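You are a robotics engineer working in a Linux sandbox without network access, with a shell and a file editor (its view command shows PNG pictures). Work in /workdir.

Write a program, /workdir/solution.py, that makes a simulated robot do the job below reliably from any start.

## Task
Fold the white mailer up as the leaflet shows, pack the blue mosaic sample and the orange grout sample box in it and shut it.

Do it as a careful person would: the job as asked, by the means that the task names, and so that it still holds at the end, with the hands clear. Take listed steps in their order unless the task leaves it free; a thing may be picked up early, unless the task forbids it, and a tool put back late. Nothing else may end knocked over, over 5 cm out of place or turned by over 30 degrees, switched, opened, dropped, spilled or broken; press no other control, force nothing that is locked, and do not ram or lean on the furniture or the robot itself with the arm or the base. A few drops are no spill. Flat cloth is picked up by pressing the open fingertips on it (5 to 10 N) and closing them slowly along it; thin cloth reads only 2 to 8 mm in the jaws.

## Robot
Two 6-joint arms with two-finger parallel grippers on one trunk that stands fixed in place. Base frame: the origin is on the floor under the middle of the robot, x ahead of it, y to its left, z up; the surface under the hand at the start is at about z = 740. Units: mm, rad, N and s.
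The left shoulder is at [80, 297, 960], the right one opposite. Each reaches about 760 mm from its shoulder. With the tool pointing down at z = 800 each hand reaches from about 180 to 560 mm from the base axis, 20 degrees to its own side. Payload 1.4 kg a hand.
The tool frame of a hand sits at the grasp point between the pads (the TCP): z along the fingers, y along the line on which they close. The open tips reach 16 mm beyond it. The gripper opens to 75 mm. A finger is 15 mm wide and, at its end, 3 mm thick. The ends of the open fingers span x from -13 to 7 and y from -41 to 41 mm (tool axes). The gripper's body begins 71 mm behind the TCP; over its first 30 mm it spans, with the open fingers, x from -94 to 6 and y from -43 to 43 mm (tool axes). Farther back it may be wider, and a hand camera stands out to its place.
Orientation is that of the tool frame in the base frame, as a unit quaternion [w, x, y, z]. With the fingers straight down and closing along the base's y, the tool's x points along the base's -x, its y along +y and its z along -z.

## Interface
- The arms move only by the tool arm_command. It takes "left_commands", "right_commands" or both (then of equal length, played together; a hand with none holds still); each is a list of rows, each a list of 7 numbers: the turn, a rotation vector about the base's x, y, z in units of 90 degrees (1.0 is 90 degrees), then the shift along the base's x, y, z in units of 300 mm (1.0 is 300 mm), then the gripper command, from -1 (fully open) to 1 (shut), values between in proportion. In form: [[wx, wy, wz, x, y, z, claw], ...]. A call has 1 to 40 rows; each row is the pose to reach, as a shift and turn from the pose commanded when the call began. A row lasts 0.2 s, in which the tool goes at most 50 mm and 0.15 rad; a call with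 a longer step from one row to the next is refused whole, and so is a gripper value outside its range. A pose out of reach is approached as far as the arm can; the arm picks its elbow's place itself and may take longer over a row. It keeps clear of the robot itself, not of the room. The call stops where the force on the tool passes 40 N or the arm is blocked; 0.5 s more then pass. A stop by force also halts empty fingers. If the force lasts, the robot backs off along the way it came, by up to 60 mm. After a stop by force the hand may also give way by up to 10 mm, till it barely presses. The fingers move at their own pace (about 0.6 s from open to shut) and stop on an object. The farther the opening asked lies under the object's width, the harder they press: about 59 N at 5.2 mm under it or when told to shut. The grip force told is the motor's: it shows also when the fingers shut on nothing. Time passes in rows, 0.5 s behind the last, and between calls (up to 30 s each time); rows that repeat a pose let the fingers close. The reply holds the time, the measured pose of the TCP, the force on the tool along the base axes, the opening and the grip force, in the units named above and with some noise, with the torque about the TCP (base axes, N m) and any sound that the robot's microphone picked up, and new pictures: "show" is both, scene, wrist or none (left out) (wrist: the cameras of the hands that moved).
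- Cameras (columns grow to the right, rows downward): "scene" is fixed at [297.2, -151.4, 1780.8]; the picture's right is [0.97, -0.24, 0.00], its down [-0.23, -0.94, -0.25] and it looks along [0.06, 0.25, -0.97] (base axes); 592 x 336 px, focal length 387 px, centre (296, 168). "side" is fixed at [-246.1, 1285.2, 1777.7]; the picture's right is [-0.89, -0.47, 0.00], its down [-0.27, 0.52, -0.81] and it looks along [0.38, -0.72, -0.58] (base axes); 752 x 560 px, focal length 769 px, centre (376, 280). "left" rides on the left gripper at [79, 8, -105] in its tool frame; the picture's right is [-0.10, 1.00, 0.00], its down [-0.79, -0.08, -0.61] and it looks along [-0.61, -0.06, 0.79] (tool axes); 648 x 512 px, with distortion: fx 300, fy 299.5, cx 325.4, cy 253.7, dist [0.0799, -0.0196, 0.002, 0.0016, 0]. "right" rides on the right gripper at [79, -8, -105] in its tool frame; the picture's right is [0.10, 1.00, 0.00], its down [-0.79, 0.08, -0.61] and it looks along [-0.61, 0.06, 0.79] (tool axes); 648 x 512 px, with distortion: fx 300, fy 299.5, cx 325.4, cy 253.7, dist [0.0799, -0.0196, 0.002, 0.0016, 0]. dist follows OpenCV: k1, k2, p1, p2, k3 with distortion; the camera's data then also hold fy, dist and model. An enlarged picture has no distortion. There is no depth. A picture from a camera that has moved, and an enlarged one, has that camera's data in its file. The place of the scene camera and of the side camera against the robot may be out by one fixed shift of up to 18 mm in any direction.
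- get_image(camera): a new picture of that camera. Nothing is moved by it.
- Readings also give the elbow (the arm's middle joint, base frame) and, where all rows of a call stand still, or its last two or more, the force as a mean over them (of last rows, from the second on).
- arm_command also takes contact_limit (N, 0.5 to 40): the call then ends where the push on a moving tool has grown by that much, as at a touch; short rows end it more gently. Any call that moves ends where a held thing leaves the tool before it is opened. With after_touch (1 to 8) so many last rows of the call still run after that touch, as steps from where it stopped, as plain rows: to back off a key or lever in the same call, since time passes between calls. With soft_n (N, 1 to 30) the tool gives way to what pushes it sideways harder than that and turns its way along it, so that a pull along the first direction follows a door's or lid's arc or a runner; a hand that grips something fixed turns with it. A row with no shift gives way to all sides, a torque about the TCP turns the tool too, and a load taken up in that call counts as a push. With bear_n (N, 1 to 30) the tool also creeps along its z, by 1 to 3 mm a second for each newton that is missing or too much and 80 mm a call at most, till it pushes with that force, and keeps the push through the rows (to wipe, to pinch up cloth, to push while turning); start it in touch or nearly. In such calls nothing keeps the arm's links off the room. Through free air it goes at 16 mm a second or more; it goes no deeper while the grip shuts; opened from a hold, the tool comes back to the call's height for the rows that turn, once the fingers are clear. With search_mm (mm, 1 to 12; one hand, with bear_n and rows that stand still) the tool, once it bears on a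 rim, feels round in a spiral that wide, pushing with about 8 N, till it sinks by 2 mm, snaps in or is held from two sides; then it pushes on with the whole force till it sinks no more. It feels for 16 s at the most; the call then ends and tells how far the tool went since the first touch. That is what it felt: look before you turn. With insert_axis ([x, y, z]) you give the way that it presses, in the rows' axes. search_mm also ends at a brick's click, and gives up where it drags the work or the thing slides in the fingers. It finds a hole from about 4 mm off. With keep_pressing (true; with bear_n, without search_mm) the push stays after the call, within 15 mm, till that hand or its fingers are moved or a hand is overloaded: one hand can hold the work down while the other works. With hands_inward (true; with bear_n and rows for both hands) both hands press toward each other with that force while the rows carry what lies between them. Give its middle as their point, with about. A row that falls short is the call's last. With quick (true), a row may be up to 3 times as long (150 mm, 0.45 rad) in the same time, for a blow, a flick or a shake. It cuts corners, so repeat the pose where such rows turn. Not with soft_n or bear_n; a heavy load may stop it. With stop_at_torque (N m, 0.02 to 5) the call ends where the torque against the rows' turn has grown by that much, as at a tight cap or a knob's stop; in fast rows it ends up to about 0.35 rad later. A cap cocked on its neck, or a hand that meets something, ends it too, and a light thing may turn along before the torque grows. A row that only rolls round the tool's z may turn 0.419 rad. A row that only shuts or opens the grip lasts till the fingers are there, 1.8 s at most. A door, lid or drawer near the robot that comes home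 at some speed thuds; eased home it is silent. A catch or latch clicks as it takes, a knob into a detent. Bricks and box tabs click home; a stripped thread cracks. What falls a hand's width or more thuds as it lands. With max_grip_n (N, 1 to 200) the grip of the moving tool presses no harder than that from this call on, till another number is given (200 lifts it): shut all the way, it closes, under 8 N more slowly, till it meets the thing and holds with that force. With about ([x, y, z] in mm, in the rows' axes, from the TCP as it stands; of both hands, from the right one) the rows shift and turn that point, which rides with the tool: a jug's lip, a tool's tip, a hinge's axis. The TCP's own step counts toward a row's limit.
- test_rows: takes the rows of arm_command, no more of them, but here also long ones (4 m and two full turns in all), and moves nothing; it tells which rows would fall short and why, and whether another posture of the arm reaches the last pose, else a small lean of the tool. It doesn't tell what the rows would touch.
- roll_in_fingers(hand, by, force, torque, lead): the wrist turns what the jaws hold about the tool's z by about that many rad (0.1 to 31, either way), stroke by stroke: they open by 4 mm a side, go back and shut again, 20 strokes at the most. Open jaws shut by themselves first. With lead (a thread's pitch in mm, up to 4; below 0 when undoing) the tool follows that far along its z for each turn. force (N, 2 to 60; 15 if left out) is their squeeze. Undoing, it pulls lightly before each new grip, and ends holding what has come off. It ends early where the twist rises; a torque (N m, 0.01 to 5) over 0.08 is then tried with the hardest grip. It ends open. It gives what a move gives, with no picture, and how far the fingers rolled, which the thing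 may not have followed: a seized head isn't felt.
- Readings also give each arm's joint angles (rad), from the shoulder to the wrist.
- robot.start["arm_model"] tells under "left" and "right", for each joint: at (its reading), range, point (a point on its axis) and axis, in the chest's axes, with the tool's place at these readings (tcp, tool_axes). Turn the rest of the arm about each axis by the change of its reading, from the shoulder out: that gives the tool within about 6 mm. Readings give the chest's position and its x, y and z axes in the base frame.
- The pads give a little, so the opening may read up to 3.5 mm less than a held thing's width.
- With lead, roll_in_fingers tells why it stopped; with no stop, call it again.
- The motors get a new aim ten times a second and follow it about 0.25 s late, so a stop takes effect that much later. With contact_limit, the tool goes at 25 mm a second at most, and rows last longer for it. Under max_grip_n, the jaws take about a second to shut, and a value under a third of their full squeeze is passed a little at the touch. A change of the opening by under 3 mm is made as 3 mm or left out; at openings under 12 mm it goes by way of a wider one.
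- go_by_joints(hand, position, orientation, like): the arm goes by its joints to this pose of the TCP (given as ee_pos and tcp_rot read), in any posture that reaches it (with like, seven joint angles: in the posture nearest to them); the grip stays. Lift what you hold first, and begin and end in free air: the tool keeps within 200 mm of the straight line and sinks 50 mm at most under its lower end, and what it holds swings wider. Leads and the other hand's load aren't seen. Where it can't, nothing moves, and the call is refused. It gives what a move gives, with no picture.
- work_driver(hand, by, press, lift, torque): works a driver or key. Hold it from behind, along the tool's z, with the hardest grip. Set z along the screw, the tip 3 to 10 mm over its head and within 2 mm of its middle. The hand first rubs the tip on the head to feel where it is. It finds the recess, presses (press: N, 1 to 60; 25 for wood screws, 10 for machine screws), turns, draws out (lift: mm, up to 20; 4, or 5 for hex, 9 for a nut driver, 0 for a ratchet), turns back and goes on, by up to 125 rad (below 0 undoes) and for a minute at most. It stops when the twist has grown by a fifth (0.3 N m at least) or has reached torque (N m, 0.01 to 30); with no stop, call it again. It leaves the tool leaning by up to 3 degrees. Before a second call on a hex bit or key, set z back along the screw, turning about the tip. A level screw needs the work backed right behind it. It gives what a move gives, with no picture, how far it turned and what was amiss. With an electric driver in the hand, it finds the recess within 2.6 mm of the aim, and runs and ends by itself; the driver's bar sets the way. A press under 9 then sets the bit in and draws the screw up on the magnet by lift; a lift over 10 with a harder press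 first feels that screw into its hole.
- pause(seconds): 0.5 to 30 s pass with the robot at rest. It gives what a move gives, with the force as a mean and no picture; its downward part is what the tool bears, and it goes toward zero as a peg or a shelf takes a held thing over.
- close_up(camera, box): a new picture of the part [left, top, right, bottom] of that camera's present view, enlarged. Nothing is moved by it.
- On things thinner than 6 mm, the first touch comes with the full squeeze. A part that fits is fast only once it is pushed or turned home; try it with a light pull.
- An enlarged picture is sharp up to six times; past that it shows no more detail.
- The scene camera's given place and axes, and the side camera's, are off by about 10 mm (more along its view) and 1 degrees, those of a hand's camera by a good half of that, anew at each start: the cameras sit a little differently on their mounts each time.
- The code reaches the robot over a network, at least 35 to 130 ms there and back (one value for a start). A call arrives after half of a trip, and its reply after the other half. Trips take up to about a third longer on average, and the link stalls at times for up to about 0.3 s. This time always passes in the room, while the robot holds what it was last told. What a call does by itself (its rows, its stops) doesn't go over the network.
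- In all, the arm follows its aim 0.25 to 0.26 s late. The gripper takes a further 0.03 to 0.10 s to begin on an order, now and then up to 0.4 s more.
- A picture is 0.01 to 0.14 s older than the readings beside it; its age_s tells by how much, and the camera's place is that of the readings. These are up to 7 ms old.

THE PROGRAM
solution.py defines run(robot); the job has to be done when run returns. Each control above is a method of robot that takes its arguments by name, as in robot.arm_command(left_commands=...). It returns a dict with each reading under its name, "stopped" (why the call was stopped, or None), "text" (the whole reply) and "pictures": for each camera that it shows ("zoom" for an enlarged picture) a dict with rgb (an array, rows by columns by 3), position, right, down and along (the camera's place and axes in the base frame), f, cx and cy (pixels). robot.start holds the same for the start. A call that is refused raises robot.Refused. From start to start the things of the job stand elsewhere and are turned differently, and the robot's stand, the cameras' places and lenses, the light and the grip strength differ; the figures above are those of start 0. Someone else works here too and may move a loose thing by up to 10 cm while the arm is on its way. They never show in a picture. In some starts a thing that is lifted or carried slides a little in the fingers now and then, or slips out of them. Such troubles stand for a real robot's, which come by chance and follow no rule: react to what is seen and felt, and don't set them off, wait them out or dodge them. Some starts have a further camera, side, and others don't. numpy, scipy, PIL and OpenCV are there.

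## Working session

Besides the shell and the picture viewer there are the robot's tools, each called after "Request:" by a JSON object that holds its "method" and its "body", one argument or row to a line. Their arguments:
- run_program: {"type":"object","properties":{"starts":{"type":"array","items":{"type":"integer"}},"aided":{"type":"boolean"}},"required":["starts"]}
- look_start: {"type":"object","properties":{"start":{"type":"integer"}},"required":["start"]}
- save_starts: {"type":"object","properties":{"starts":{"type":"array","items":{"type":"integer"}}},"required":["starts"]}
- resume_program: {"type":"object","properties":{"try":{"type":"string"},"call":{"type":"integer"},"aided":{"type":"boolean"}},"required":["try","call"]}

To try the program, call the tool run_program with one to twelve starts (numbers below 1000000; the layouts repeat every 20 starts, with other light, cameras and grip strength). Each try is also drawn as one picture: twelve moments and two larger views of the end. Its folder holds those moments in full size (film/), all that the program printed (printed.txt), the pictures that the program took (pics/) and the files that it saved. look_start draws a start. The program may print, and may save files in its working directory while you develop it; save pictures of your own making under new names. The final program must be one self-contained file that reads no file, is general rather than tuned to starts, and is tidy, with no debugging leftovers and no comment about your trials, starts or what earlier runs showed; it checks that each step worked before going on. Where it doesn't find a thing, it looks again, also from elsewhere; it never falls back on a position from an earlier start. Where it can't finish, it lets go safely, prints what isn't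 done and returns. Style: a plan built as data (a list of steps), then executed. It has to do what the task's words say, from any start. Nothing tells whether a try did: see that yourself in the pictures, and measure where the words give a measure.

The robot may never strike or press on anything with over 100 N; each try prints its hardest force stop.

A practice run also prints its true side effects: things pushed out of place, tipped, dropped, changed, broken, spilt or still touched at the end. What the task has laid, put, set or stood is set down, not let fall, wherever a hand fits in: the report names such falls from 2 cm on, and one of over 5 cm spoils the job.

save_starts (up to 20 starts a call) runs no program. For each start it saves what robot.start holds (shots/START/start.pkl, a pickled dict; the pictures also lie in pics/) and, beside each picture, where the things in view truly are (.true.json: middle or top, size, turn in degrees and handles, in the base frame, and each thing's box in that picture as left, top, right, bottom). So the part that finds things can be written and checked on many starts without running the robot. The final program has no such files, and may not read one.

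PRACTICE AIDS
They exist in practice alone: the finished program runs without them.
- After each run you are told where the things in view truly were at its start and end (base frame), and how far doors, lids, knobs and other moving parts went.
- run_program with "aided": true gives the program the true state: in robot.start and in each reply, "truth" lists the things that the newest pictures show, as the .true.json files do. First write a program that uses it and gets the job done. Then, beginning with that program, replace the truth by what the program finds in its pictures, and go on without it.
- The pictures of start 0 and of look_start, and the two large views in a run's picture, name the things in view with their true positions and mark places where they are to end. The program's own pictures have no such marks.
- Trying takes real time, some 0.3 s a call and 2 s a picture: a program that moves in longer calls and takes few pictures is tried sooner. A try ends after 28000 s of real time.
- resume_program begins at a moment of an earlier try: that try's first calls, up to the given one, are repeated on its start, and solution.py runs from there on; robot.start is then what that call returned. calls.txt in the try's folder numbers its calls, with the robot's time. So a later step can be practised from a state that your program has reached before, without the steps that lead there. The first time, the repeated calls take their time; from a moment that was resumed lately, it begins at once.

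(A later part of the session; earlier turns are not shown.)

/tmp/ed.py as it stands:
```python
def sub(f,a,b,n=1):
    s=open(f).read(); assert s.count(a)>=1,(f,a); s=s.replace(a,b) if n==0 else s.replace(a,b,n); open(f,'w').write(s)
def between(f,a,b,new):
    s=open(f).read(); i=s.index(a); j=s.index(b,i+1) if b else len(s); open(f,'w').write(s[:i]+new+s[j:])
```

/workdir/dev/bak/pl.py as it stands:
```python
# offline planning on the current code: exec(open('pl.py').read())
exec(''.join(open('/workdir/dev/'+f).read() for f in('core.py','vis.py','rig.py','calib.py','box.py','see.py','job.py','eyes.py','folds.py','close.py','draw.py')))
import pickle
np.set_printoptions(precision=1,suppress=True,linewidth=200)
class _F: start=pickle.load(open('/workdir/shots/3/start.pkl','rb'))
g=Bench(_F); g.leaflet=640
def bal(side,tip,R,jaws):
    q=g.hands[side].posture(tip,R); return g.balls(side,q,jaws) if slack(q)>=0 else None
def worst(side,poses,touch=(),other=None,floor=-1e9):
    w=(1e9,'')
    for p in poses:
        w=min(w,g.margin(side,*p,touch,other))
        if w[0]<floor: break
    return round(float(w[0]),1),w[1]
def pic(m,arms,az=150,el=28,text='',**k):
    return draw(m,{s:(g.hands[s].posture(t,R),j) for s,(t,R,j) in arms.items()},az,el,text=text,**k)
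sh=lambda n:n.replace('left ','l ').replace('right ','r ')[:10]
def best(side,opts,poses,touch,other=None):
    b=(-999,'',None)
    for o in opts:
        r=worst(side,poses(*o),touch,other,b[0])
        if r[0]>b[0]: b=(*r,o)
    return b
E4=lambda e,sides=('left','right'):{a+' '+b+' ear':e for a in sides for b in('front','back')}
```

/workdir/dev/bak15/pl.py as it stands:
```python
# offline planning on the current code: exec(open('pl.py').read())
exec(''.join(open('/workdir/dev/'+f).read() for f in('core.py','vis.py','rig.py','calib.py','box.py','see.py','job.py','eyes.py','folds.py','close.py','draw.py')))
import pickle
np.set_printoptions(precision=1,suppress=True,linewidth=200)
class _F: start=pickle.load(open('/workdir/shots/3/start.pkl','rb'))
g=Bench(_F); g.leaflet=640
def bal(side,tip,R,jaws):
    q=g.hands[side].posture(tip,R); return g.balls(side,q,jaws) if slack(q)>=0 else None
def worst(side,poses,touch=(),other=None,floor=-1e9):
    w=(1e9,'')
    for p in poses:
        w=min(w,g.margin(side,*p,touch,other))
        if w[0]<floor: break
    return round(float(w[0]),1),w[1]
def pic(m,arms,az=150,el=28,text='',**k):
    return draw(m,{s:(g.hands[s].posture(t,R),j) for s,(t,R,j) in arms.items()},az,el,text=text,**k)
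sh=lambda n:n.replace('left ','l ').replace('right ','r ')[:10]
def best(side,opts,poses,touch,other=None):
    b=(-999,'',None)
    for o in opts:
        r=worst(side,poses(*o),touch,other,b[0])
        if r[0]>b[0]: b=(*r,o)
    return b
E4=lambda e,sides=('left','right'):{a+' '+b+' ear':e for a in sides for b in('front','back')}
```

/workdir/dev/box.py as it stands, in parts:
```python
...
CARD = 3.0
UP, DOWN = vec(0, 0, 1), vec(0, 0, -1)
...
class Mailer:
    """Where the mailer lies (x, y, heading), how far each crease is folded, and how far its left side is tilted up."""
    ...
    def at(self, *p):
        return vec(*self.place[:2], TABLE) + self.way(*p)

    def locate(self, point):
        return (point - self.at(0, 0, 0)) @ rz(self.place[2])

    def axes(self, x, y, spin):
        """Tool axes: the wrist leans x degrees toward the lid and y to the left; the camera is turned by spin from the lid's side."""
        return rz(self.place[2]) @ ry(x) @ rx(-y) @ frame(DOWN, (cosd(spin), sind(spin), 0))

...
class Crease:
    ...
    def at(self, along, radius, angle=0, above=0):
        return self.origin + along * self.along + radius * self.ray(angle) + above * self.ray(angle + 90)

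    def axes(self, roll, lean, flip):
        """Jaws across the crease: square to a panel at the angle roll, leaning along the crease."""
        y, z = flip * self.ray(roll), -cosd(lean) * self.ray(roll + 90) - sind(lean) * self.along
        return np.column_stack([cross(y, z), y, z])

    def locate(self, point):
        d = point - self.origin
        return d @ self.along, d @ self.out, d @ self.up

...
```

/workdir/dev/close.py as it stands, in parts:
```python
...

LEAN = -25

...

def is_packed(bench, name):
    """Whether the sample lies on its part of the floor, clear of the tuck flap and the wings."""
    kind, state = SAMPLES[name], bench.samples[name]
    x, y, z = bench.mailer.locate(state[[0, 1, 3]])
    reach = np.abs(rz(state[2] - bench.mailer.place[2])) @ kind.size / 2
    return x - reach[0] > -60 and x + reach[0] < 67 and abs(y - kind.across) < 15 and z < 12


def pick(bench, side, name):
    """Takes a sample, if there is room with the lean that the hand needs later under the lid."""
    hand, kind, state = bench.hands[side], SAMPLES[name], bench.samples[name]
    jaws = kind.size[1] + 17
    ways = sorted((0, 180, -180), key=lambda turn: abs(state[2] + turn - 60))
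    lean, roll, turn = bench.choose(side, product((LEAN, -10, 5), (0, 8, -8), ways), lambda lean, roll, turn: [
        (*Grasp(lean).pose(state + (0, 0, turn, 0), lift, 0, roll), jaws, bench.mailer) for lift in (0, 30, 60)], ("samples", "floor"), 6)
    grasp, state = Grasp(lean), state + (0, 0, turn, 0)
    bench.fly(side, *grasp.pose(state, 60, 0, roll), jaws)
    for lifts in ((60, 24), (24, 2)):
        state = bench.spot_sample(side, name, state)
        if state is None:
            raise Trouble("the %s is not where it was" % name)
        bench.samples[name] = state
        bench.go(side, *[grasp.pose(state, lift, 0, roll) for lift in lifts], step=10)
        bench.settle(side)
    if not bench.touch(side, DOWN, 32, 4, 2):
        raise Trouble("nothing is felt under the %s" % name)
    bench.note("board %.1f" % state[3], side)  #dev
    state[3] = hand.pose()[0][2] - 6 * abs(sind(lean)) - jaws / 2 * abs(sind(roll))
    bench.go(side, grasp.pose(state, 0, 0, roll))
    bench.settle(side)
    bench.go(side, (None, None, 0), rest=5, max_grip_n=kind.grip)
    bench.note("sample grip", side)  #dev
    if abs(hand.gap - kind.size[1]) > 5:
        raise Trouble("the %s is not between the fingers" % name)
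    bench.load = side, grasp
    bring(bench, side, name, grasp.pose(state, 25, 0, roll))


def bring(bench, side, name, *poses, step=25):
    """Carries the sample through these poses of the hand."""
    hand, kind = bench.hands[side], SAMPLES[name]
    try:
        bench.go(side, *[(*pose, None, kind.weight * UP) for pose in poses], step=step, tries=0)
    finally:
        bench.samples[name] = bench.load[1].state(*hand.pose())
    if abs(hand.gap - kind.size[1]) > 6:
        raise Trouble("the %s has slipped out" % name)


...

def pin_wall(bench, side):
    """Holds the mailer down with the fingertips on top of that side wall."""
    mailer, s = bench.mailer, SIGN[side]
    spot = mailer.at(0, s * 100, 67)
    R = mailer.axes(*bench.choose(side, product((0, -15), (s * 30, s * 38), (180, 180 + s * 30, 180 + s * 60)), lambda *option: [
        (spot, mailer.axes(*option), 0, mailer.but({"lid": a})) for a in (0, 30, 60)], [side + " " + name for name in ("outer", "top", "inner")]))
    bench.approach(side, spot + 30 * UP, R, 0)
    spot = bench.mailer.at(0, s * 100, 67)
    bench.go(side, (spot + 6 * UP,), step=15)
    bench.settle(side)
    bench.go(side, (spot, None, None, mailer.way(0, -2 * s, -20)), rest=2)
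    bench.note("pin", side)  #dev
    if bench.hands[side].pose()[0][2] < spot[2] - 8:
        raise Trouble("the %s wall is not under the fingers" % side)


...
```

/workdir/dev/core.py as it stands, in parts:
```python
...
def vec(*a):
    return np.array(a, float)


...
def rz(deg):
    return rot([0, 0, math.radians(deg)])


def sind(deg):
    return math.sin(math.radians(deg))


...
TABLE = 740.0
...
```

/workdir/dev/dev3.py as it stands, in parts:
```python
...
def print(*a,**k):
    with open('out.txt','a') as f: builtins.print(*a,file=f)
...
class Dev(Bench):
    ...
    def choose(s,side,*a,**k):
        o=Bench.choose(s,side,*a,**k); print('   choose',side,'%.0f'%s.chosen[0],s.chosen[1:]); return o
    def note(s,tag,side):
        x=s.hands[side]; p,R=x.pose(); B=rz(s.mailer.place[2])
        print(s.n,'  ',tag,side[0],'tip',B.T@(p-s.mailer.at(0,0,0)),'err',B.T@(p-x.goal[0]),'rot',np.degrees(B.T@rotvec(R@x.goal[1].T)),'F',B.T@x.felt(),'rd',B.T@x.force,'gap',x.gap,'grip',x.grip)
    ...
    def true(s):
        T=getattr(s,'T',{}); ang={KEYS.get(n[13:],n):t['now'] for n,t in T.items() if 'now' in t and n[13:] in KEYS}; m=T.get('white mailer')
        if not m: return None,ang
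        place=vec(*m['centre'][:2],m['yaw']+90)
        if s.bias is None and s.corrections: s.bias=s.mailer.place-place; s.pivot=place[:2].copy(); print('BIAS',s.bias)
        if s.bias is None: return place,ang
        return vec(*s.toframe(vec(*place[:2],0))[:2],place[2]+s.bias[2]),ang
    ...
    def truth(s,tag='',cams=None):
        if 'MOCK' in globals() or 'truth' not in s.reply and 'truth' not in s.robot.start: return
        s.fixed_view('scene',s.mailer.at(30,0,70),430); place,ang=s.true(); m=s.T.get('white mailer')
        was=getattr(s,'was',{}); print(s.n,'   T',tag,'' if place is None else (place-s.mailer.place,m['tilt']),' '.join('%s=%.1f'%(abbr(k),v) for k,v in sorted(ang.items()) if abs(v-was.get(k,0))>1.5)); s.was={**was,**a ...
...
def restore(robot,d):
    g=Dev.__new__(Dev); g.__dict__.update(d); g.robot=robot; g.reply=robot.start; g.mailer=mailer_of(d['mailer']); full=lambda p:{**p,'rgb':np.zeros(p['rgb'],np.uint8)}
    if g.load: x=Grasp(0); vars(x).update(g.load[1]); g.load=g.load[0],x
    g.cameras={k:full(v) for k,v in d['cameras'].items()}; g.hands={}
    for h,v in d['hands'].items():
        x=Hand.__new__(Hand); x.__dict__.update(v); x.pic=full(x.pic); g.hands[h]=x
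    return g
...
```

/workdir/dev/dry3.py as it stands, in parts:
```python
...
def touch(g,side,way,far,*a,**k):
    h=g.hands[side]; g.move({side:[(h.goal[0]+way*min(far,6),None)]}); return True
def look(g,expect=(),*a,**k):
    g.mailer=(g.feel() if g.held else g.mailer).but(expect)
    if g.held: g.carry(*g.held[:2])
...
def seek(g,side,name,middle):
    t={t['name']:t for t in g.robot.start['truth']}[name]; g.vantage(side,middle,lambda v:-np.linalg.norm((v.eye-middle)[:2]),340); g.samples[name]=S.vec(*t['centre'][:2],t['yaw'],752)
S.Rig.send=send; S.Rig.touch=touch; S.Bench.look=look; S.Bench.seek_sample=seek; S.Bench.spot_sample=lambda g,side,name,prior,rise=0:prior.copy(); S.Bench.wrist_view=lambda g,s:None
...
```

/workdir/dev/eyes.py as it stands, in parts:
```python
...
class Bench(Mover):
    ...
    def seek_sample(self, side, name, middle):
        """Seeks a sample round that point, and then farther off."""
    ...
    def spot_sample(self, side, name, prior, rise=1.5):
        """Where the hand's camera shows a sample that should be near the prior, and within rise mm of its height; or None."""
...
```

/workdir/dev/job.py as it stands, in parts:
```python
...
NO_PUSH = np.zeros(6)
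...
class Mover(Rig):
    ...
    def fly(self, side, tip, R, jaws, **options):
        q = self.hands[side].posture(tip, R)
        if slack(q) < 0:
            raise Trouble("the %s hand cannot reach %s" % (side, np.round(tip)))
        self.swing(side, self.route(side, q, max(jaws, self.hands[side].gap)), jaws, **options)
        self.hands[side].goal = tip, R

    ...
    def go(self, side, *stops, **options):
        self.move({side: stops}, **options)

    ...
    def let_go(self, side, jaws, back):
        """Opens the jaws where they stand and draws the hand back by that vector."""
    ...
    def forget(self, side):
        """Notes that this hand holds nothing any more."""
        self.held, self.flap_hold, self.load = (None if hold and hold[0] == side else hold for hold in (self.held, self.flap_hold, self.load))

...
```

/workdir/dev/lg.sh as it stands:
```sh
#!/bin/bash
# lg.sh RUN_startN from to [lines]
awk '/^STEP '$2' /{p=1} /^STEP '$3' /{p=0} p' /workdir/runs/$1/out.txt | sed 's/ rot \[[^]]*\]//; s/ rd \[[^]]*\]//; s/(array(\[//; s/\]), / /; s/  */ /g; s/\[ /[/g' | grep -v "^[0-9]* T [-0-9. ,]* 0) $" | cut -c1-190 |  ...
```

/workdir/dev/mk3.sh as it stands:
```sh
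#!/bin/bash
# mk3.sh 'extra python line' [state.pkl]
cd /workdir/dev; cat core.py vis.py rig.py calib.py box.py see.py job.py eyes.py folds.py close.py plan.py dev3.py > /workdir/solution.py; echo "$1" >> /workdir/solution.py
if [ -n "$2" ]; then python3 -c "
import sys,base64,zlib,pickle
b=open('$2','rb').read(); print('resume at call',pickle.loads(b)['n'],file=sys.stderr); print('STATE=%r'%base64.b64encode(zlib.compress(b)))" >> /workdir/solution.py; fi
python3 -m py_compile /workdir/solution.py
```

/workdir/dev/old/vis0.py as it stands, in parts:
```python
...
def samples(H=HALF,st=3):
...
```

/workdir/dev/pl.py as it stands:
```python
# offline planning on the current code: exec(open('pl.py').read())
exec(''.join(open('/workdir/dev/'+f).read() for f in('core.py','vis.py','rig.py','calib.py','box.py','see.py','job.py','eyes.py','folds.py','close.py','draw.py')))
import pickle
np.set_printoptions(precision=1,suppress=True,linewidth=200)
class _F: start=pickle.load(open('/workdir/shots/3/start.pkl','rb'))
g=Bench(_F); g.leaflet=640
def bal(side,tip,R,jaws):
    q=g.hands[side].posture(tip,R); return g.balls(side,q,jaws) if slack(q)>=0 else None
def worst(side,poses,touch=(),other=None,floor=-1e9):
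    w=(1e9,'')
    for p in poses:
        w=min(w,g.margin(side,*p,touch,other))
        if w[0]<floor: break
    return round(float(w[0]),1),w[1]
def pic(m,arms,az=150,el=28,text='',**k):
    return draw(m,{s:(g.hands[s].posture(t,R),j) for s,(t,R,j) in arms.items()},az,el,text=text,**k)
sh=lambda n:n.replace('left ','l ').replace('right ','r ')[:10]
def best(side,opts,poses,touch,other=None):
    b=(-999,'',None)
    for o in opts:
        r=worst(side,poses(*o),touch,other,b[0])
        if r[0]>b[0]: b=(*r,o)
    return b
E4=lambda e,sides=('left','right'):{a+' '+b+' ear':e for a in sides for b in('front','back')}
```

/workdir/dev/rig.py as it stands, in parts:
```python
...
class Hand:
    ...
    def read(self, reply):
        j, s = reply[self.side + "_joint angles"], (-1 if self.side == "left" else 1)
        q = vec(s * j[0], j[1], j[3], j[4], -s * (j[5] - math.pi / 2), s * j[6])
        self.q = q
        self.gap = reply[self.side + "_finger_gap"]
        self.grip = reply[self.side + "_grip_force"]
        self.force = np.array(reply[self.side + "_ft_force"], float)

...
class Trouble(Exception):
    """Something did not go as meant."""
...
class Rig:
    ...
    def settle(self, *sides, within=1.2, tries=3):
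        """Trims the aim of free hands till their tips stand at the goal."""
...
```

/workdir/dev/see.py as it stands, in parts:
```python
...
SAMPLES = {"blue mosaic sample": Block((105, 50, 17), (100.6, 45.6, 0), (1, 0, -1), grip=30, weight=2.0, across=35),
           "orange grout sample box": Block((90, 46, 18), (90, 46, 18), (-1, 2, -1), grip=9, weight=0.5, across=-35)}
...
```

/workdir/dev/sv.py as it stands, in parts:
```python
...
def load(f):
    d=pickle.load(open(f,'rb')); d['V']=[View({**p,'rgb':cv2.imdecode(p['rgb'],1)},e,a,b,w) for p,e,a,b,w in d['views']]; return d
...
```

View /workdir/runs/082_start57/film.png

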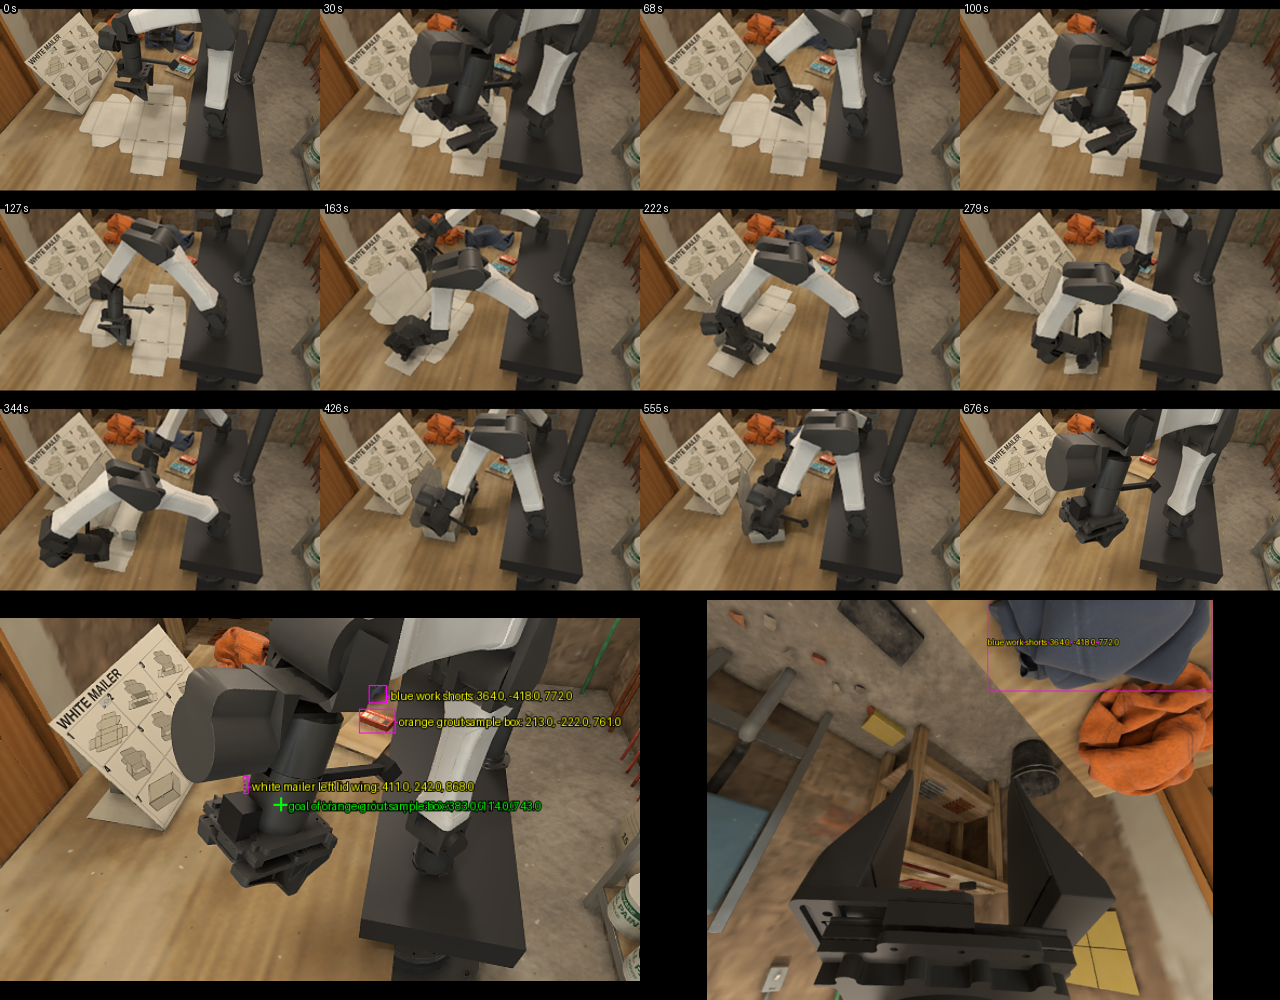

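```bash
cd /workdir/dev; cp -r /workdir/dev/*.py bak15/; cat > /tmp/e4.py <<'E'
exec(open('/tmp/ed.py').read())
between('close.py','LEAN = -25','def is_packed(','''# (lean, ahead) of the grasps on a sample; only the first leaves the hand room under the lid.
GRASPS = [(-25, -8), (-10, -2), (5, 5), (15, 16), (25, 26)]


class Grasp:
    """How a hand holds a sample by its long sides: its lean, and how far its tips lie ahead of the middle and over the foot."""

    def __init__(self, lean, ahead):
        self.lean, self.ahead, self.over = lean, ahead, 6.5

    def pose(self, state, lift=0.0, roll=0.0):
        """The hand's pose for a sample that lies as in state, lifted by so much."""
        spot = Mailer(state[:3])
        return spot.at(self.ahead, 0, state[3] - TABLE + self.over + lift), spot.axes(self.lean, roll, 180)

    def state(self, tip, R):
        heading = math.degrees(math.atan2(-R[0, 1], R[1, 1]))
        return vec(*(tip - rz(heading) @ vec(self.ahead, 0, 0))[:2], heading, tip[2] - self.over)


''')
between('close.py','def pick(','def pin_wall(','''def pick(bench, side, name):
    """Takes a sample with the first grasp that has room, just over whatever it lies on, and lifts it a little."""
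    hand, kind, state = bench.hands[side], SAMPLES[name], bench.samples[name]
    jaws = kind.size[1] + 17
    turns_ = sorted((0, 180, -180), key=lambda turn: abs(state[2] + turn - 60))
    way, roll, turn = bench.choose(side, product(GRASPS, (0, 8, -8), turns_), lambda way, roll, turn: [
        (*Grasp(*way).pose(state + (0, 0, turn, 0), lift, roll), jaws, bench.mailer) for lift in (0, 30, 60)], ("samples", "floor"), 8)
    grasp, state = Grasp(*way), state + (0, 0, turn, 0)
    bench.fly(side, *grasp.pose(state, 60, roll), jaws)
    for lifts in ((60, 24), (24, 2)):
        state = bench.spot_sample(side, name, state)
        if state is None:
            raise Trouble("the %s is not where it was" % name)
        bench.samples[name] = state
        bench.go(side, *[grasp.pose(state, lift, roll) for lift in lifts], step=10)
        bench.settle(side)
    if not bench.touch(side, DOWN, 32, 4, 2):
        raise Trouble("nothing is felt under the %s" % name)
    bench.note("board %.1f" % state[3], side)  #dev
    state[3] = hand.pose()[0][2] - 6 * abs(sind(grasp.lean)) - jaws / 2 * abs(sind(roll))
    bench.go(side, grasp.pose(state, 0, roll))
    bench.settle(side)
    bench.go(side, (None, None, 0), rest=5, max_grip_n=kind.grip)
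    bench.note("sample grip", side)  #dev
    if abs(hand.gap - kind.size[1]) > 5:
        raise Trouble("the %s is not between the fingers" % name)
    bench.load = side, grasp
    bring(bench, side, name, grasp.pose(state, 25, roll))


def bring(bench, side, name, *poses, step=25):
    """Carries the sample through these poses of the hand."""
    hand, kind = bench.hands[side], SAMPLES[name]
    try:
        bench.go(side, *[(*pose, None, kind.weight * UP) for pose in poses], step=step, tries=0)
    finally:
        bench.samples[name] = bench.load[1].state(*hand.pose())
    if abs(hand.gap - kind.size[1]) > 6:
        raise Trouble("the %s has slipped out" % name)


def set_down(bench, side, name, state, lifts):
    """Lowers the sample by these stages till it lies as in state, and lets go."""
    grasp = bench.load[1]
    for lift in lifts:
        bring(bench, side, name, grasp.pose(state, lift), step=15)
        bench.settle(side)
    bench.go(side, (*grasp.pose(state, -0.5), None, NO_PUSH), step=4, rest=2)
    bench.note("set down", side)  #dev
    bench.let_go(side, SAMPLES[name].size[1] + 12, bench.mailer.way(-12, 0, 85))
    bench.forget(side)
    bench.samples[name] = state


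def pack(bench, side, name):
    """Carries a sample low up to the mailer, lifts it over the wall and sets it down on the floor.

    One that could only be had with an awkward grasp is first put down beside the mailer and taken anew."""
    across, clear = SAMPLES[name].across, 78

    def spot(x, y, z):
        return vec(*bench.mailer.at(x, y, 0)[:2], bench.mailer.place[2], TABLE + z)

    if not bench.load:
        if bench.attempt:
            bench.seek_sample(side, name, vec(*bench.samples[name][:2], TABLE + 8))
        if is_packed(bench, name):
            return
        pick(bench, side, name)
    grasp, (x, y, heading, height) = bench.load[1], bench.samples[name]
    beside = bench.mailer.locate(vec(x, y, 0))[1] < -150
    if beside and grasp.lean != GRASPS[0][0]:
        set_down(bench, side, name, spot(0, -195, 0), (height - TABLE + 5, 10))
        pick(bench, side, name)
        grasp, (x, y, heading, height) = bench.load[1], bench.samples[name]
    if beside:
        bring(bench, side, name, grasp.pose(spot(0, -195, height - TABLE + 5)), grasp.pose(spot(-10, -170, clear)))
    else:
        bring(bench, side, name, grasp.pose(vec(x, y, heading, TABLE + clear)))
    bench.look(visits=(0, 0))
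    bring(bench, side, name, *[grasp.pose(spot(x, across, clear)) for x in (-15, 4)])
    seen = bench.spot_sample(side, name, bench.samples[name], 8)
    if seen is not None:
        slid = bench.samples[name] - seen
        back = slid[:2] @ bench.mailer.way(1, 0, 0)[:2]
        grasp.ahead += back * (abs(back) > 4)
        grasp.over += min(slid[3], 8) * (slid[3] > 4)
    bench.note("over the box %s" % vars(grasp), side); bench.truth("over", ["scene"])  #dev
    set_down(bench, side, name, spot(4, across, CARD), (72, 10))
    seen = bench.spot_sample(side, name, bench.samples[name])
    bench.look()
    if seen is not None:
        bench.samples[name] = seen
    if seen is None or not is_packed(bench, name):
        raise Trouble("the %s does not lie in its place" % name)


''')
sub('dev3.py','x=Grasp(0)','x=Grasp(0,0)')
sub('dry3.py',"g.samples[name]=S.vec(*t['centre'][:2],t['yaw'],752)","g.samples[name]=S.vec(*t['centre'][:2],t['yaw'],752)+(float(os.environ.get('DX',0)),0,0,0)")
E
python3 /tmp/e4.py; ./mk3.sh '' && (DX=-18 python3 dry3.py 17 4 & python3 dry3.py 2 17; wait); ./lg.sh 082_start42 21 23 60;  ./lg.sh 082_start50 21 23 60 | grep -E "board|grip|set down|spot"
```

```text
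2 8s [pack the blue mosaic sample: the right hand cannot reach [439. -87. 785.]] [FAILED 21] [END 21 t=414 cpu 8]
17 8s [pack the blue mosaic sample: the right hand cannot reach [439. -87. 789.]] [FAILED 21] [END 21 t=413 cpu 16]
17 8s [pack the blue mosaic sample: the right hand cannot reach [439. -87. 789.]] [FAILED 21] [END 21 t=413 cpu 8]
4 10s [pack the blue mosaic sample: the right hand cannot reach [439. -87. 785.]] [FAILED 21] [END 21 t=413 cpu 18]
STEP 21 pack the blue mosaic sample call 426
 choose right 14 ('trunk', (-25, -8, 180))
429 spot blue 63/68 [241.5 -182.1 95.2 750.1] err [-6.4 3.2 -0. -1.4] 0
434 spot blue 63/68 [241.2 -182.5 95. 750.8] err [-6.8 2.9 -0.3 -0.7] 0
440 board 750.8 r tip [-197.9 -246.5 19.7] err [0. 0. 0.] F [-0.2 1.3 -8. ] gap 67.2 grip 0.1
442 sample grip r tip [-197. -247.8 18.9] err [1.7 0.1 -0.1] F [-0.7 0.9 -5.2] gap 51.0 grip 31.5
TEXT 444 ['stopped in row 1 (right hand): the held thing left the tool; the commanded pose is now the measured one']
pack the blue mosaic sample: stopped in row 1 (right hand): the held thing left the tool; the commanded pose is now the measured one
451 t=609 look 2 317/367 [377.2 96.7 13.9] err [-1.3 -0.6 -0.4] dbt 1.4 
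455 spot blue 156/171 [242.9 -184.3 -82.3 752.4] err [-5.1 1.1 -0.6 0.9] 0
 choose right 14 ('trunk', (-25, -8, 180))
457 spot blue 63/68 [242. -182.5 97.8 751.9] err [-5.9 2.8 -0.5 0.4] 0
462 spot blue 60/68 [242.1 -182. 97.9 751.6] err [-5.9 3.3 -0.4 0.1] 0
466 board 751.6 r tip [-198.6 -247.1 19.8] err [0. 0. 0.] F [-0.4 2.7 -8.6] gap 66.4 grip 0.0
468 sample grip r tip [-197.9 -246.2 19.2] err [1. -0. 0.1] F [0.1 0.3 -0.8] gap 51.0 grip 26.4
473 t=638 look 3 282/360 [377.8 96.3 13.9] err [-0.7 -1. -0.4] dbt 1.0 
475 spot blue 44/60 [375.5 135.6 11.2 819.1] err [5.2 0.3 -0.1 -2.4] 7
475 over the box {'ahead': np.float64(-8.0), 'over': np.float64(6.5), 'lean': -25} r tip [-4.1 38.2 89.5] err [-0.1 3.2 5. ] F [0.5 -0.1 -0.5] gap 51.0 grip 31.0
476 T over 0.7, 1. , 0.4 0) 
485 set down r tip [-3.1 33.1 14.2] err [0.9 -1.9 5.2] F [1.3 0.9 -4.4] gap 51.0 grip 31.7
488 spot blue 49/52 [372.2 128.6 11.2 742.4] err [-0.1 -1.7 -0.1 -0.1] 0
491 t=655 look 3 281/341 [378. 95.7 13.9] err [-0.5 -1.6 -0.4] dbt 0.9 
STEP 22 pack the orange grout sample box call 491
 choose right 60 ('samples', (-25, 0, 0))
493 spot oran 65/68 [333.3 -177.5 89.8 750.9] err [-4.6 2.3 -0.5 -1.1] 0
498 spot oran 66/68 [332.2 -177.1 89.9 750.7] err [-5.7 2.8 -0.4 -1.3] 0
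506 board 750.7 r tip [-109.9 -262.1 15.3] err [0. 0. 0.] F [0.6 1.2 -5.4] gap 61.8 grip 0.1
511 sample grip r tip [-106.9 -261.8 21.2] err [5.1 -0.2 2. ] F [0.1 0.1 -0.9] gap 45.4 grip 10.9
516 t=682 look 3 291/360 [377.9 95.6 13.8] err [-0.6 -1.7 -0.5] dbt 1.0 
518 spot oran 44/50 [389.5 64. 14. 818.7] err [1.9 -1.4 -0.3 0.7] 1
518 over the box {'ahead': np.float64(-8.0), 'over': np.float64(6.5), 'lean': -25} r tip [-3.6 -33.9 88.3] err [0.4 1.1 3.8] F [0.6 0.2 -2. ] gap 45.1 grip 11.4
519 T over 0.6, 1.7, 0.5 0) 
525 set down r tip [-4.9 -35.3 13.3] err [-0.9 -0.3 4.3] F [1.3 0.9 -4.8] gap 45.1 grip 11.0
528 spot oran 47/49 [386.7 61.7 14.3 744.1] err [-1. -1.7 -0. 1.1] 0
531 t=695 look 3 270/339 [377.6 96.3 13.9] err [-0.9 -1.1 -0.4] dbt 1.0 
419 spot blue 56/68 [438.1 -176.3 90.3 755. ] err [1.2 0.3 1.2 3.5] 0
424 spot blue 61/68 [438.4 -176.6 89.7 753.5] err [1.4 -0. 0.5 2. ] 0
434 board 753.5 r tip [-6.3 -289.4 15.5] err [0. 0. 0.] F [0.8 0.8 -5.5] gap 67.0 grip 0.0
439 sample grip r tip [-8.7 -290.7 20.4] err [-0.4 -0.2 0.9] F [-0.1 -0.2 -0.3] gap 49.7 grip 28.0
446 spot blue 54/60 [370.8 135.2 14.2 820. ] err [1.2 -0.2 0. 0.5] 0
446 over the box {'ahead': np.float64(-8.0), 'over': np.float64(6.5), 'lean': -25} r tip [-4.6 37.3 88.1] err [-0.6 2.3 3.6] F [0.2 -0.3 0.1] gap 49.7 grip 27.7
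456 set down r tip [-4.9 34.9 11.7] err [-0.9 -0.1 2.7] F [1.1 0.4 -3. ] gap 49.7 grip 27.7
459 spot blue 48/52 [372.4 132.3 14.1 743.6] err [1.9 0.9 -0. 1.1] 0
464 spot oran 66/68 [529.4 -179.1 84.7 750.9] err [2.5 1.9 0.6 -1.1] 0
469 spot oran 66/68 [529. -179.1 84.7 751.2] err [2.1 1.9 0.6 -0.8] 0
479 board 751.2 r tip [79.5 -314.3 15.8] err [0. 0. 0.] F [0.9 0.3 -5.1] gap 61.7 grip 0.1
482 sample grip r tip [77.6 -316.3 19.3] err [-0.4 -2. -0.4] F [0. 0. 0.] gap 45.0 grip 11.4
489 spot oran 42/46 [387.3 65.9 14.5 816.8] err [2.7 -1.3 0.4 -0.2] 1
489 over the box {'ahead': np.float64(-8.0), 'over': np.float64(6.5), 'lean': -25} r tip [-6.4 -34.5 84.9] err [-2.4 0.5 0.4] F [-0.1 -0.3 -0.5] gap 45.0 grip 11.8
499 set down r tip [-4.9 -35.2 11.7] err [-0.9 -0.2 2.7] F [1.3 0.5 -4.1] gap 45.0 grip 11.8
502 spot oran 46/48 [386.9 65.1 14.7 744.2] err [0.3 -0. 0.6 1.2] 0
```

```bash
cd /workdir/dev; python3 - <<'E'
import json,glob
for n in range(20):
    T={t['name']:t for f in glob.glob(f'/workdir/shots/{n}/pics/*.true.json') for t in json.load(open(f))['things']}
    print(n,[(k[:6],[round(v) for v in T[k]['centre'][:2]],round(T[k].get('yaw',0))) for k in ('blue mosaic sample','orange grout sample box','sample board','blue work shorts') if k in T], T.get('sample board',{}).get('size'))
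E
cat > /tmp/t5.py <<'E'
exec(open('/workdir/dev/pl.py').read())
m=Mailer((376,98,14),{**E4(90),'front':90,'back':88,**{s+' '+p:90 for s in('left','right') for p in('outer','top','inner')}})
for X,Y in [(-40,-175),(-70,-170),(-100,-160),(-120,-140),(-130,-110)]:
  for h in (0,):
    st=vec(*m.at(X,Y,0)[:2],14+h,740)
    print((X,Y),st,[worst('right',[(*Grasp(*w).pose(st,l),67,m) for l in (5,30,60)],('samples','floor')) for w in GRASPS])
print('in box')
for ahead in (-8,-2,5,12):
  for X in (4,-6):
    print(ahead,X,[worst('right',[(*Grasp(lean,ahead).pose(vec(*m.at(X,Y,0)[:2],14,743),l),62,m) for l in (0,30,72)],('samples','floor')) for Y in (35,-35) for lean in(-25,-32)])
E
python3 /tmp/t5.py
```

```text
0 [('blue m', [332, -121], -90), ('orange', [422, -124], -95), ('blue w', [414, -318], 0)] None
1 [('blue m', [261, -256], -86), ('orange', [351, -252], -91), ('sample', [306, -254], -88), ('blue w', [414, -468], 0)] [140.0, 180.0, 12.0]
2 [('blue m', [230, -182], -85), ('orange', [319, -177], -90), ('sample', [274, -180], -87)] [140.0, 180.0, 12.0]
3 [('blue m', [439, -185], -83), ('orange', [528, -176], -88), ('blue w', [514, -368], 0)] None
4 [('blue m', [247, -142], -82), ('orange', [336, -133], -87), ('sample', [291, -138], -84)] [140.0, 180.0, 12.0]
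5 [('blue m', [399, -114], -97), ('orange', [487, -128], -102), ('blue w', [464, -318], 0)] None
6 [('blue m', [403, -182], -83), ('orange', [493, -174], -88), ('blue w', [514, -368], 0)] None
7 [('blue m', [348, -136], -85), ('orange', [438, -131], -90), ('blue w', [414, -318], 0)] None
8 [('blue m', [354, -271], -98), ('orange', [442, -286], -103), ('blue w', [464, -468], 0)] None
9 [('blue m', [369, -217], -94), ('orange', [459, -226], -99), ('sample', [414, -222], -96)] [140.0, 180.0, 12.0]
10 [('blue m', [429, -174], -90), ('orange', [519, -177], -95), ('sample', [474, -176], -92), ('blue w', [564, -368], 0)] [140.0, 180.0, 12.0]
11 [('blue m', [350, -187], -86), ('orange', [440, -184], -91)] None
12 [('blue m', [388, -138], -77), ('orange', [477, -121], -82), ('blue w', [514, -318], 0)] None
13 [('blue m', [299, -178], -70), ('orange', [384, -149], -75), ('blue w', [364, -368], 0)] None
14 [('blue m', [355, -173], -93), ('orange', [445, -180], -98), ('sample', [400, -177], -95)] [140.0, 180.0, 12.0]
15 [('blue m', [464, -223], 78), ('orange', [376, -202], 73), ('sample', [420, -212], 76)] [140.0, 180.0, 12.0]
16 [('blue m', [381, -189], -85), ('orange', [471, -185], -90), ('sample', [426, -187], -87)] [140.0, 180.0, 12.0]
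17 [('blue m', [244, -138], 162), ('orange', [213, -222], 157), ('sample', [228, -180], 160)] [140.0, 180.0, 12.0]
18 [('blue m', [268, -221], -90), ('orange', [358, -224], -95), ('sample', [313, -222], -92), ('blue w', [414, -418], 0)] [140.0, 180.0, 12.0]
19 [('blue m', [400, -155], 89), ('orange', [310, -150], 84), ('blue w', [464, -368], 0)] None
(-40, -175) [379.5 -81.5  14.  740. ] [(14.0, 'right outer'), (15.8, 'right outer'), (-7.8, 'right wing'), (-11.9, 'right wing'), (-200.0, 'reach')]
(-70, -170) [349.2 -83.9  14.  740. ] [(14.6, 'right outer'), (11.0, 'right outer'), (-9.2, 'right wing'), (-18.0, 'right wing'), (-118.0, 'reach')]
(-100, -160) [317.7 -81.4  14.  740. ] [(-15.6, 'trunk'), (4.6, 'front'), (-4.2, 'right outer'), (-26.6, 'right wing'), (-20.8, 'right wing')]
(-120, -140) [293.4 -66.9  14.  740. ] [(-39.9, 'trunk'), (-6.9, 'trunk'), (-16.3, 'right inner'), (-16.5, 'right top'), (-25.1, 'right wing')]
(-130, -110) [276.5 -40.2  14.  740. ] [(-56.8, 'trunk'), (-22.5, 'trunk'), (-8.1, 'front'), (-14.8, 'front'), (-29.4, 'lid')]
in box
-8 4 [(4.0, 'left inner'), (2.5, 'left inner'), (4.3, 'right inner'), (2.8, 'right inner')]
-8 -6 [(4.1, 'left inner'), (2.6, 'left inner'), (4.3, 'right inner'), (2.9, 'right inner')]
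-2 4 [(4.0, 'left inner'), (2.5, 'left inner'), (4.2, 'right inner'), (2.8, 'right inner')]
-2 -6 [(4.0, 'left inner'), (2.5, 'left inner'), (4.3, 'right inner'), (2.9, 'right inner')]
5 4 [(-2.1, 'lid'), (2.5, 'left inner'), (-2.1, 'lid'), (2.8, 'right inner')]
5 -6 [(4.0, 'left inner'), (2.5, 'left inner'), (4.2, 'right inner'), (2.8, 'right inner')]
12 4 [(-10.3, 'lid'), (2.5, 'left inner'), (-10.3, 'lid'), (2.8, 'right inner')]
12 -6 [(1.5, 'lid'), (2.5, 'left inner'), (1.5, 'lid'), (2.8, 'right inner')]
```

```bash
cd /workdir/dev; cat > /tmp/e5.py <<'E'
exec(open('/tmp/ed.py').read())
between('close.py','''    One that could only be had''','''    bench.look(visits=(0, 0))
    bring(bench, side, name, *[grasp.pose(spot(x, across''','''    One that could only be had with an awkward grasp is first put down in the open and taken anew."""
    across, clear = SAMPLES[name].across, 78

    def spot(x, y, z):
        return vec(*bench.mailer.at(x, y, 0)[:2], bench.mailer.place[2], TABLE + z)

    if bench.attempt and not bench.load:
        bench.seek_sample(side, name, vec(*bench.samples[name][:2], TABLE + 8))
        if is_packed(bench, name):
            return
    for _ in range(2):
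        if not bench.load:
            pick(bench, side, name)
        grasp, (x, y, heading, _) = bench.load[1], bench.samples[name]
        beside = bench.mailer.locate(vec(x, y, 0))[1] < -150
        if not beside:
            bring(bench, side, name, grasp.pose(vec(x, y, heading, TABLE + clear)))
        height = bench.samples[name][3] - TABLE + 5
        if grasp.lean == GRASPS[0][0]:
            break
        set_down(bench, side, name, vec(min(bench.board[0] + 165, 500), bench.board[1], 80, TABLE), (height, 10))
    else:
        raise Trouble("the %s cannot be taken so that it goes in" % name)
    if beside:
        bring(bench, side, name, grasp.pose(spot(0, -195, height)), grasp.pose(spot(-10, -170, clear)))
''')
sub('close.py','("samples", "floor"), 8)','("samples", "floor"), 6)')
sub('close.py','SAMPLES[name].size[1] + 12, bench.mailer.way(-12, 0, 85))','SAMPLES[name].size[1] + 12, rz(state[2]) @ vec(-12, 0, 85))')
E
python3 /tmp/e5.py; ./mk3.sh '' && (DX=-18 python3 dry3.py 17 4 & python3 dry3.py 2 17; wait); DX=-18 python3 dry3.py -v 17 | awk '/^STEP 21/{p=1} /^STEP 23/{p=0} p' | cut -c1-150
```

```text
2 12s 21:6trunk [END 37 t=654 cpu 13]
17 12s 21:7trunk [END 37 t=671 cpu 25]
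17 12s [END 37 t=672 cpu 12]
4 15s 21:7trunk [END 37 t=655 cpu 28]
STEP 21 pack the blue mosaic sample call 208
   choose right 22 ('trunk', ((15, 16), 0, -180))
213    board 752.0 r tip [-189.  -201.3   14.5] err [-0. -0.  0.] rot [-0.  0. -0.] F [-0.1  0.1 -0.1] rd [ 0.4  0.5 -0.2] gap 67.0 grip 0
215    sample grip r tip [-189.  -201.3   19.5] err [-0. -0.  0.] rot [-0.  0. -0.] F [-0.1  0.1 -0.1] rd [ 0.4  0.5 -0.2] gap 48 grip 50
219    set down r tip [ -61.2 -255.1    6. ] err [-0. -0.  0.] rot [-0.  0. -0.] F [-0.1 -0.1 -0.2] rd [ 0.4  0.5 -0.2] gap 48 grip 50
   choose right 52 ('table', ((-25, -8), 0, 0))
225    board 740.0 r tip [ -70.9 -277.     2.5] err [-0.1  0.  -0. ] rot [ 0.  0. -0.] F [-0.   0.1 -0.3] rd [ 0.4  0.5 -0.2] gap 67.0 grip 0
227    sample grip r tip [ -70.9 -277.     6.4] err [-0.1  0.  -0. ] rot [ 0.  0. -0.] F [-0.   0.1 -0.3] rd [ 0.4  0.5 -0.2] gap 48 grip 50
230    over the box {'lean': -25, 'ahead': np.float64(-8.0), 'over': np.float64(6.5)} r tip [-4.1 34.9 84.5] err [-0.1 -0.1 -0. ] rot [-0.  0. -0.] F 
233    set down r tip [-4.1 34.9  9. ] err [-0.1 -0.1 -0. ] rot [-0.  0. -0.] F [-0.   0.  -0.3] rd [ 0.4  0.5 -0.2] gap 48 grip 50
STEP 22 pack the orange grout sample box call 235
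   choose right 12 ('trunk', ((15, 16), 0, -180))
239    board 752.0 r tip [-240.2 -276.4   14.5] err [-0.  0.  0.] rot [0. 0. 0.] F [-0.1  0.1 -0.2] rd [ 0.4  0.5 -0.2] gap 63.0 grip 0
241    sample grip r tip [-240.2 -276.4   19.4] err [-0.  0.  0.] rot [0. 0. 0.] F [-0.1  0.1 -0.1] rd [ 0.4  0.5 -0.2] gap 48 grip 50
245    set down r tip [ -61.2 -255.1    6. ] err [-0. -0.  0.] rot [-0.  0. -0.] F [-0.1 -0.1 -0.2] rd [ 0.4  0.5 -0.2] gap 48 grip 50
   choose right 52 ('table', ((-25, -8), 0, 0))
251    board 740.0 r tip [ -70.9 -277.     2.5] err [-0.1  0.  -0. ] rot [ 0.  0. -0.] F [-0.   0.1 -0.3] rd [ 0.4  0.5 -0.2] gap 63.0 grip 0
253    sample grip r tip [ -70.9 -277.     6.4] err [-0.1  0.  -0. ] rot [ 0.  0. -0.] F [-0.   0.1 -0.3] rd [ 0.4  0.5 -0.2] gap 48 grip 50
256    over the box {'lean': -25, 'ahead': np.float64(-8.0), 'over': np.float64(6.5)} r tip [ -4.1 -35.   84.5] err [-0.1 -0.  -0. ] rot [-0.  0. -0.]
259    set down r tip [ -4.1 -35.1   9. ] err [-0.1 -0.1 -0. ] rot [-0.  0. -0.] F [ 0.   0.  -0.4] rd [ 0.4  0.5 -0.2] gap 48 grip 50
```

```bash
cd /workdir/dev; ./lg.sh 082_start57 11 14 70 | cut -c1-150; for r in 076_start21 076_start24 076_start28 077_start26 077_start30 082_start42 082_start46 082_start50 082_start57; do python3 - <<E
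import pickle,glob
out={}
for f in sorted(glob.glob('/workdir/runs/$r/look_*.pkl'))[-8:]:
    out.update(pickle.load(open(f,'rb'))['true'][1])
print('$r',{k:v for k,v in out.items() if abs(v-90)>1.5})
E
done
```

```text
STEP 11 fold and lock the left side call 247
 choose left 22 ('front', (-8, -29, 1))
254 T under -1. , -1.1, -0.4 9) LO=2.1 RO=2.3 RT=6.1
272 clamp 200 l tip [-5.4 98.6 23.4] err [2.6 -2.9 2.4] F [0.6 1.5 -2.8] gap 8.9 grip 59.3
273 T 3.3, -2. , -0.7 0) LBE=90.0 LI=111.3 LO=90.4 LT=68.7 RO=0.6 RT=1.2
TEXT 275 ['stopped in row 3 (left hand): the held thing left the tool; the commanded pose is now the measured one']
281 over l tip [18. 94.4 26.7] err [-4. -2.8 -2.8] F [5.1 0.5 -1.6] gap 15.0 grip 1.3
282 palm l tip [25.5 94.2 24.3] err [3.5 -0.2 3.8] F [2.8 0.1 -5.8] gap 15.4 grip 2.6
283 T 5.3, -3.1, -1.7 0) LI=100.4 LT=72.6
284 press 1 l tip [25.7 94.8 23.3] err [0.1 0.6 0.8] F [2.3 0.2 -3.8] gap 15.4 grip 2.8
286 clamp 6 l tip [26.1 96.5 22.8] err [0.5 2.4 0.3] F [3.9 -0.2 -5.6] gap 9.7 grip 4.1
287 T 6.3, -3.1, -1.7 0) LI=109.2 LT=70.8
TEXT 288 ['heard: click, click']
288 press 10 l tip [26.7 97.5 20.5] err [0.7 1. -1.3] F [3.2 -0.3 -8. ] gap 9.7 grip 3.5
289 T 6.3, -3.1, -1.7 0) B=87.6 LI=100.0 LT=80.3
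290 press 15 l tip [27. 97.5 20.2] err [1. -0. 0.6] F [5.5 -0.2 -12.3] gap 8.7 grip 35.0
292 press 20 l tip [28. 97.8 20.6] err [2. 0.3 1.5] F [3.8 -0.1 -12.4] gap 8.7 grip 34.0
294 press 19 l tip [28.1 95.4 21. ] err [2.1 -2.5 1.4] F [-1.7 -0. -5.1] gap 15.8 grip 0.0
295 T 6.3, -3.1, -1.7 0) LI=98.4
296 press 23 l tip [27.7 94.1 20.4] err [1.7 -1.3 0.4] F [0.1 -0.1 -9.2] gap 15.8 grip 0.0
298 press 1 l tip [26.5 94.6 20.4] err [0.5 0.5 1. ] F [1.3 -0. -2.1] gap 16.0 grip 0.2
STEP 12 hold the left side call 299
301 t=418 look 2 312/366 [402.6 225.4 -1.1] err [-0.7 -0.1 0.1] dbt 1.4 LT=90(81) LI=90(98)
307 holds l tip [-2.9 99.6 26.7] err [0. 0. 0.] F [0. -0.5 -0.8] gap 8.6 grip 59.9
308 T holds -0.3, -1.1, -0.1 0) 
STEP 13 turn the right ears to the right hand call 308
314 pinned l tip [-9.8 130.1 26.8] err [0. 0. 0.] F [-0.6 -0.3 -11.6] gap 8.6 grip 59.9
316 t=440 look 2 335/396 [394.5 255.7 -2.1] err [0.6 -0. 0.2] dbt 1.4 LT=90(82) LI=90(99)
076_start21 {'right wing': 93.5, 'right top': 92.6, 'right inner': 86.7, 'left wing': 94.3, 'left top': 86.3, 'left inner': 93.1}
076_start24 {'left top': 88.0, 'left wing': 97.2, 'right inner': 87.8, 'right wing': 95.3}
076_start28 {'right wing': 95.6, 'right top': 94.3, 'right inner': 85.0, 'left wing': 96.6, 'left top': 87.6, 'left inner': 91.7}
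077_start26 {'left wing': 93.1, 'flap': 70.2, 'right wing': 95.0}
077_start30 {'left top': 87.8, 'left wing': 95.9, 'right wing': 93.7}
082_start42 {'left inner': 93.0, 'left top': 86.3, 'left wing': 94.0, 'right wing': 96.5}
082_start46 {'left wing': 94.1, 'flap': 71.2, 'right wing': 95.6}
082_start50 {'left inner': 92.7, 'left top': 86.6, 'left wing': 93.6, 'right wing': 95.4}
082_start57 {'left inner': 98.1, 'left top': 81.2, 'right top': 91.8, 'right wing': 0.6, 'right inner': 87.5, 'left wing': 0.1, 'lid': -0.0, 'flap': -0.0}
```

```bash
cd /workdir/runs; for r in 075 076 077 082; do for d in ${r}_start*; do echo $d $(stat -c %y $d/out.txt 2>/dev/null| cut -c12-19) $(ls -tr $d/*.pkl 2>/dev/null| head -1 | xargs stat -c %y | cut -c12-19) $(grep -o 't=[0-9]*' $d/out.txt | tail -1); done; done; ls 082_start46 | tr '\n' ' ' | cut -c1-600; du -sh /workdir/runs; df -h /workdir | tail -1
```

```text
075_start19 21:52:22 21:25:34 t=614
075_start3 22:04:24 21:25:33 t=886
075_start4 21:49:06 21:25:33 t=536
076_start21 22:58:58 22:18:22 t=945
076_start22 22:33:31 22:18:23 t=412
076_start24 22:54:39 22:18:24 t=888
076_start26 22:52:45 22:18:24 t=801
076_start28 22:58:59 22:19:01 t=998
076_start30 22:47:06 22:18:58 t=642
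076_start37 22:24:19 22:24:15 t=233
076_start39 22:44:31 22:18:59 t=612
077_start22 00:31:10 23:52:31 t=930
077_start26 00:27:46 23:52:31 t=966
077_start30 00:26:02 23:52:32 t=935
077_start37 00:12:52 23:52:31 t=590
082_start42 02:51:54 02:13:38 t=960
082_start46 02:48:25 02:13:39 t=908
082_start50 02:51:10 02:13:38 t=946
082_start57 02:40:10 02:13:39 t=676
calls.txt film film.png look_060.pkl look_073.pkl look_094.pkl look_098.pkl look_113.pkl look_125.pkl look_139.pkl look_144.pkl look_165.pkl look_169.pkl look_188.pkl look_206.pkl look_225.pkl look_244.pkl look_255.pkl look_295.pkl look_311.pkl look_330.pkl look_349.pkl look_356.pkl look_402.pkl look_430.pkl look_448.pkl look_473.pkl look_491.pkl look_496.pkl look_508.pkl look_516.pkl look_533.pkl look_539.pkl look_552.pkl look_571.pkl look_584.pkl look_603.pkl look_611.pkl look_631.pkl look_658.pkl out.txt pics printed.txt solution.py spot_064.pkl spot_068.pkl spot_408.pkl spot_410.pkl spot_4
3.2G	/workdir/runs
/dev/vda        252G  4.7G   77G   6% /
```

```bash
cd /workdir/dev; ./mk3.sh ''
```

```text
(no output)
```

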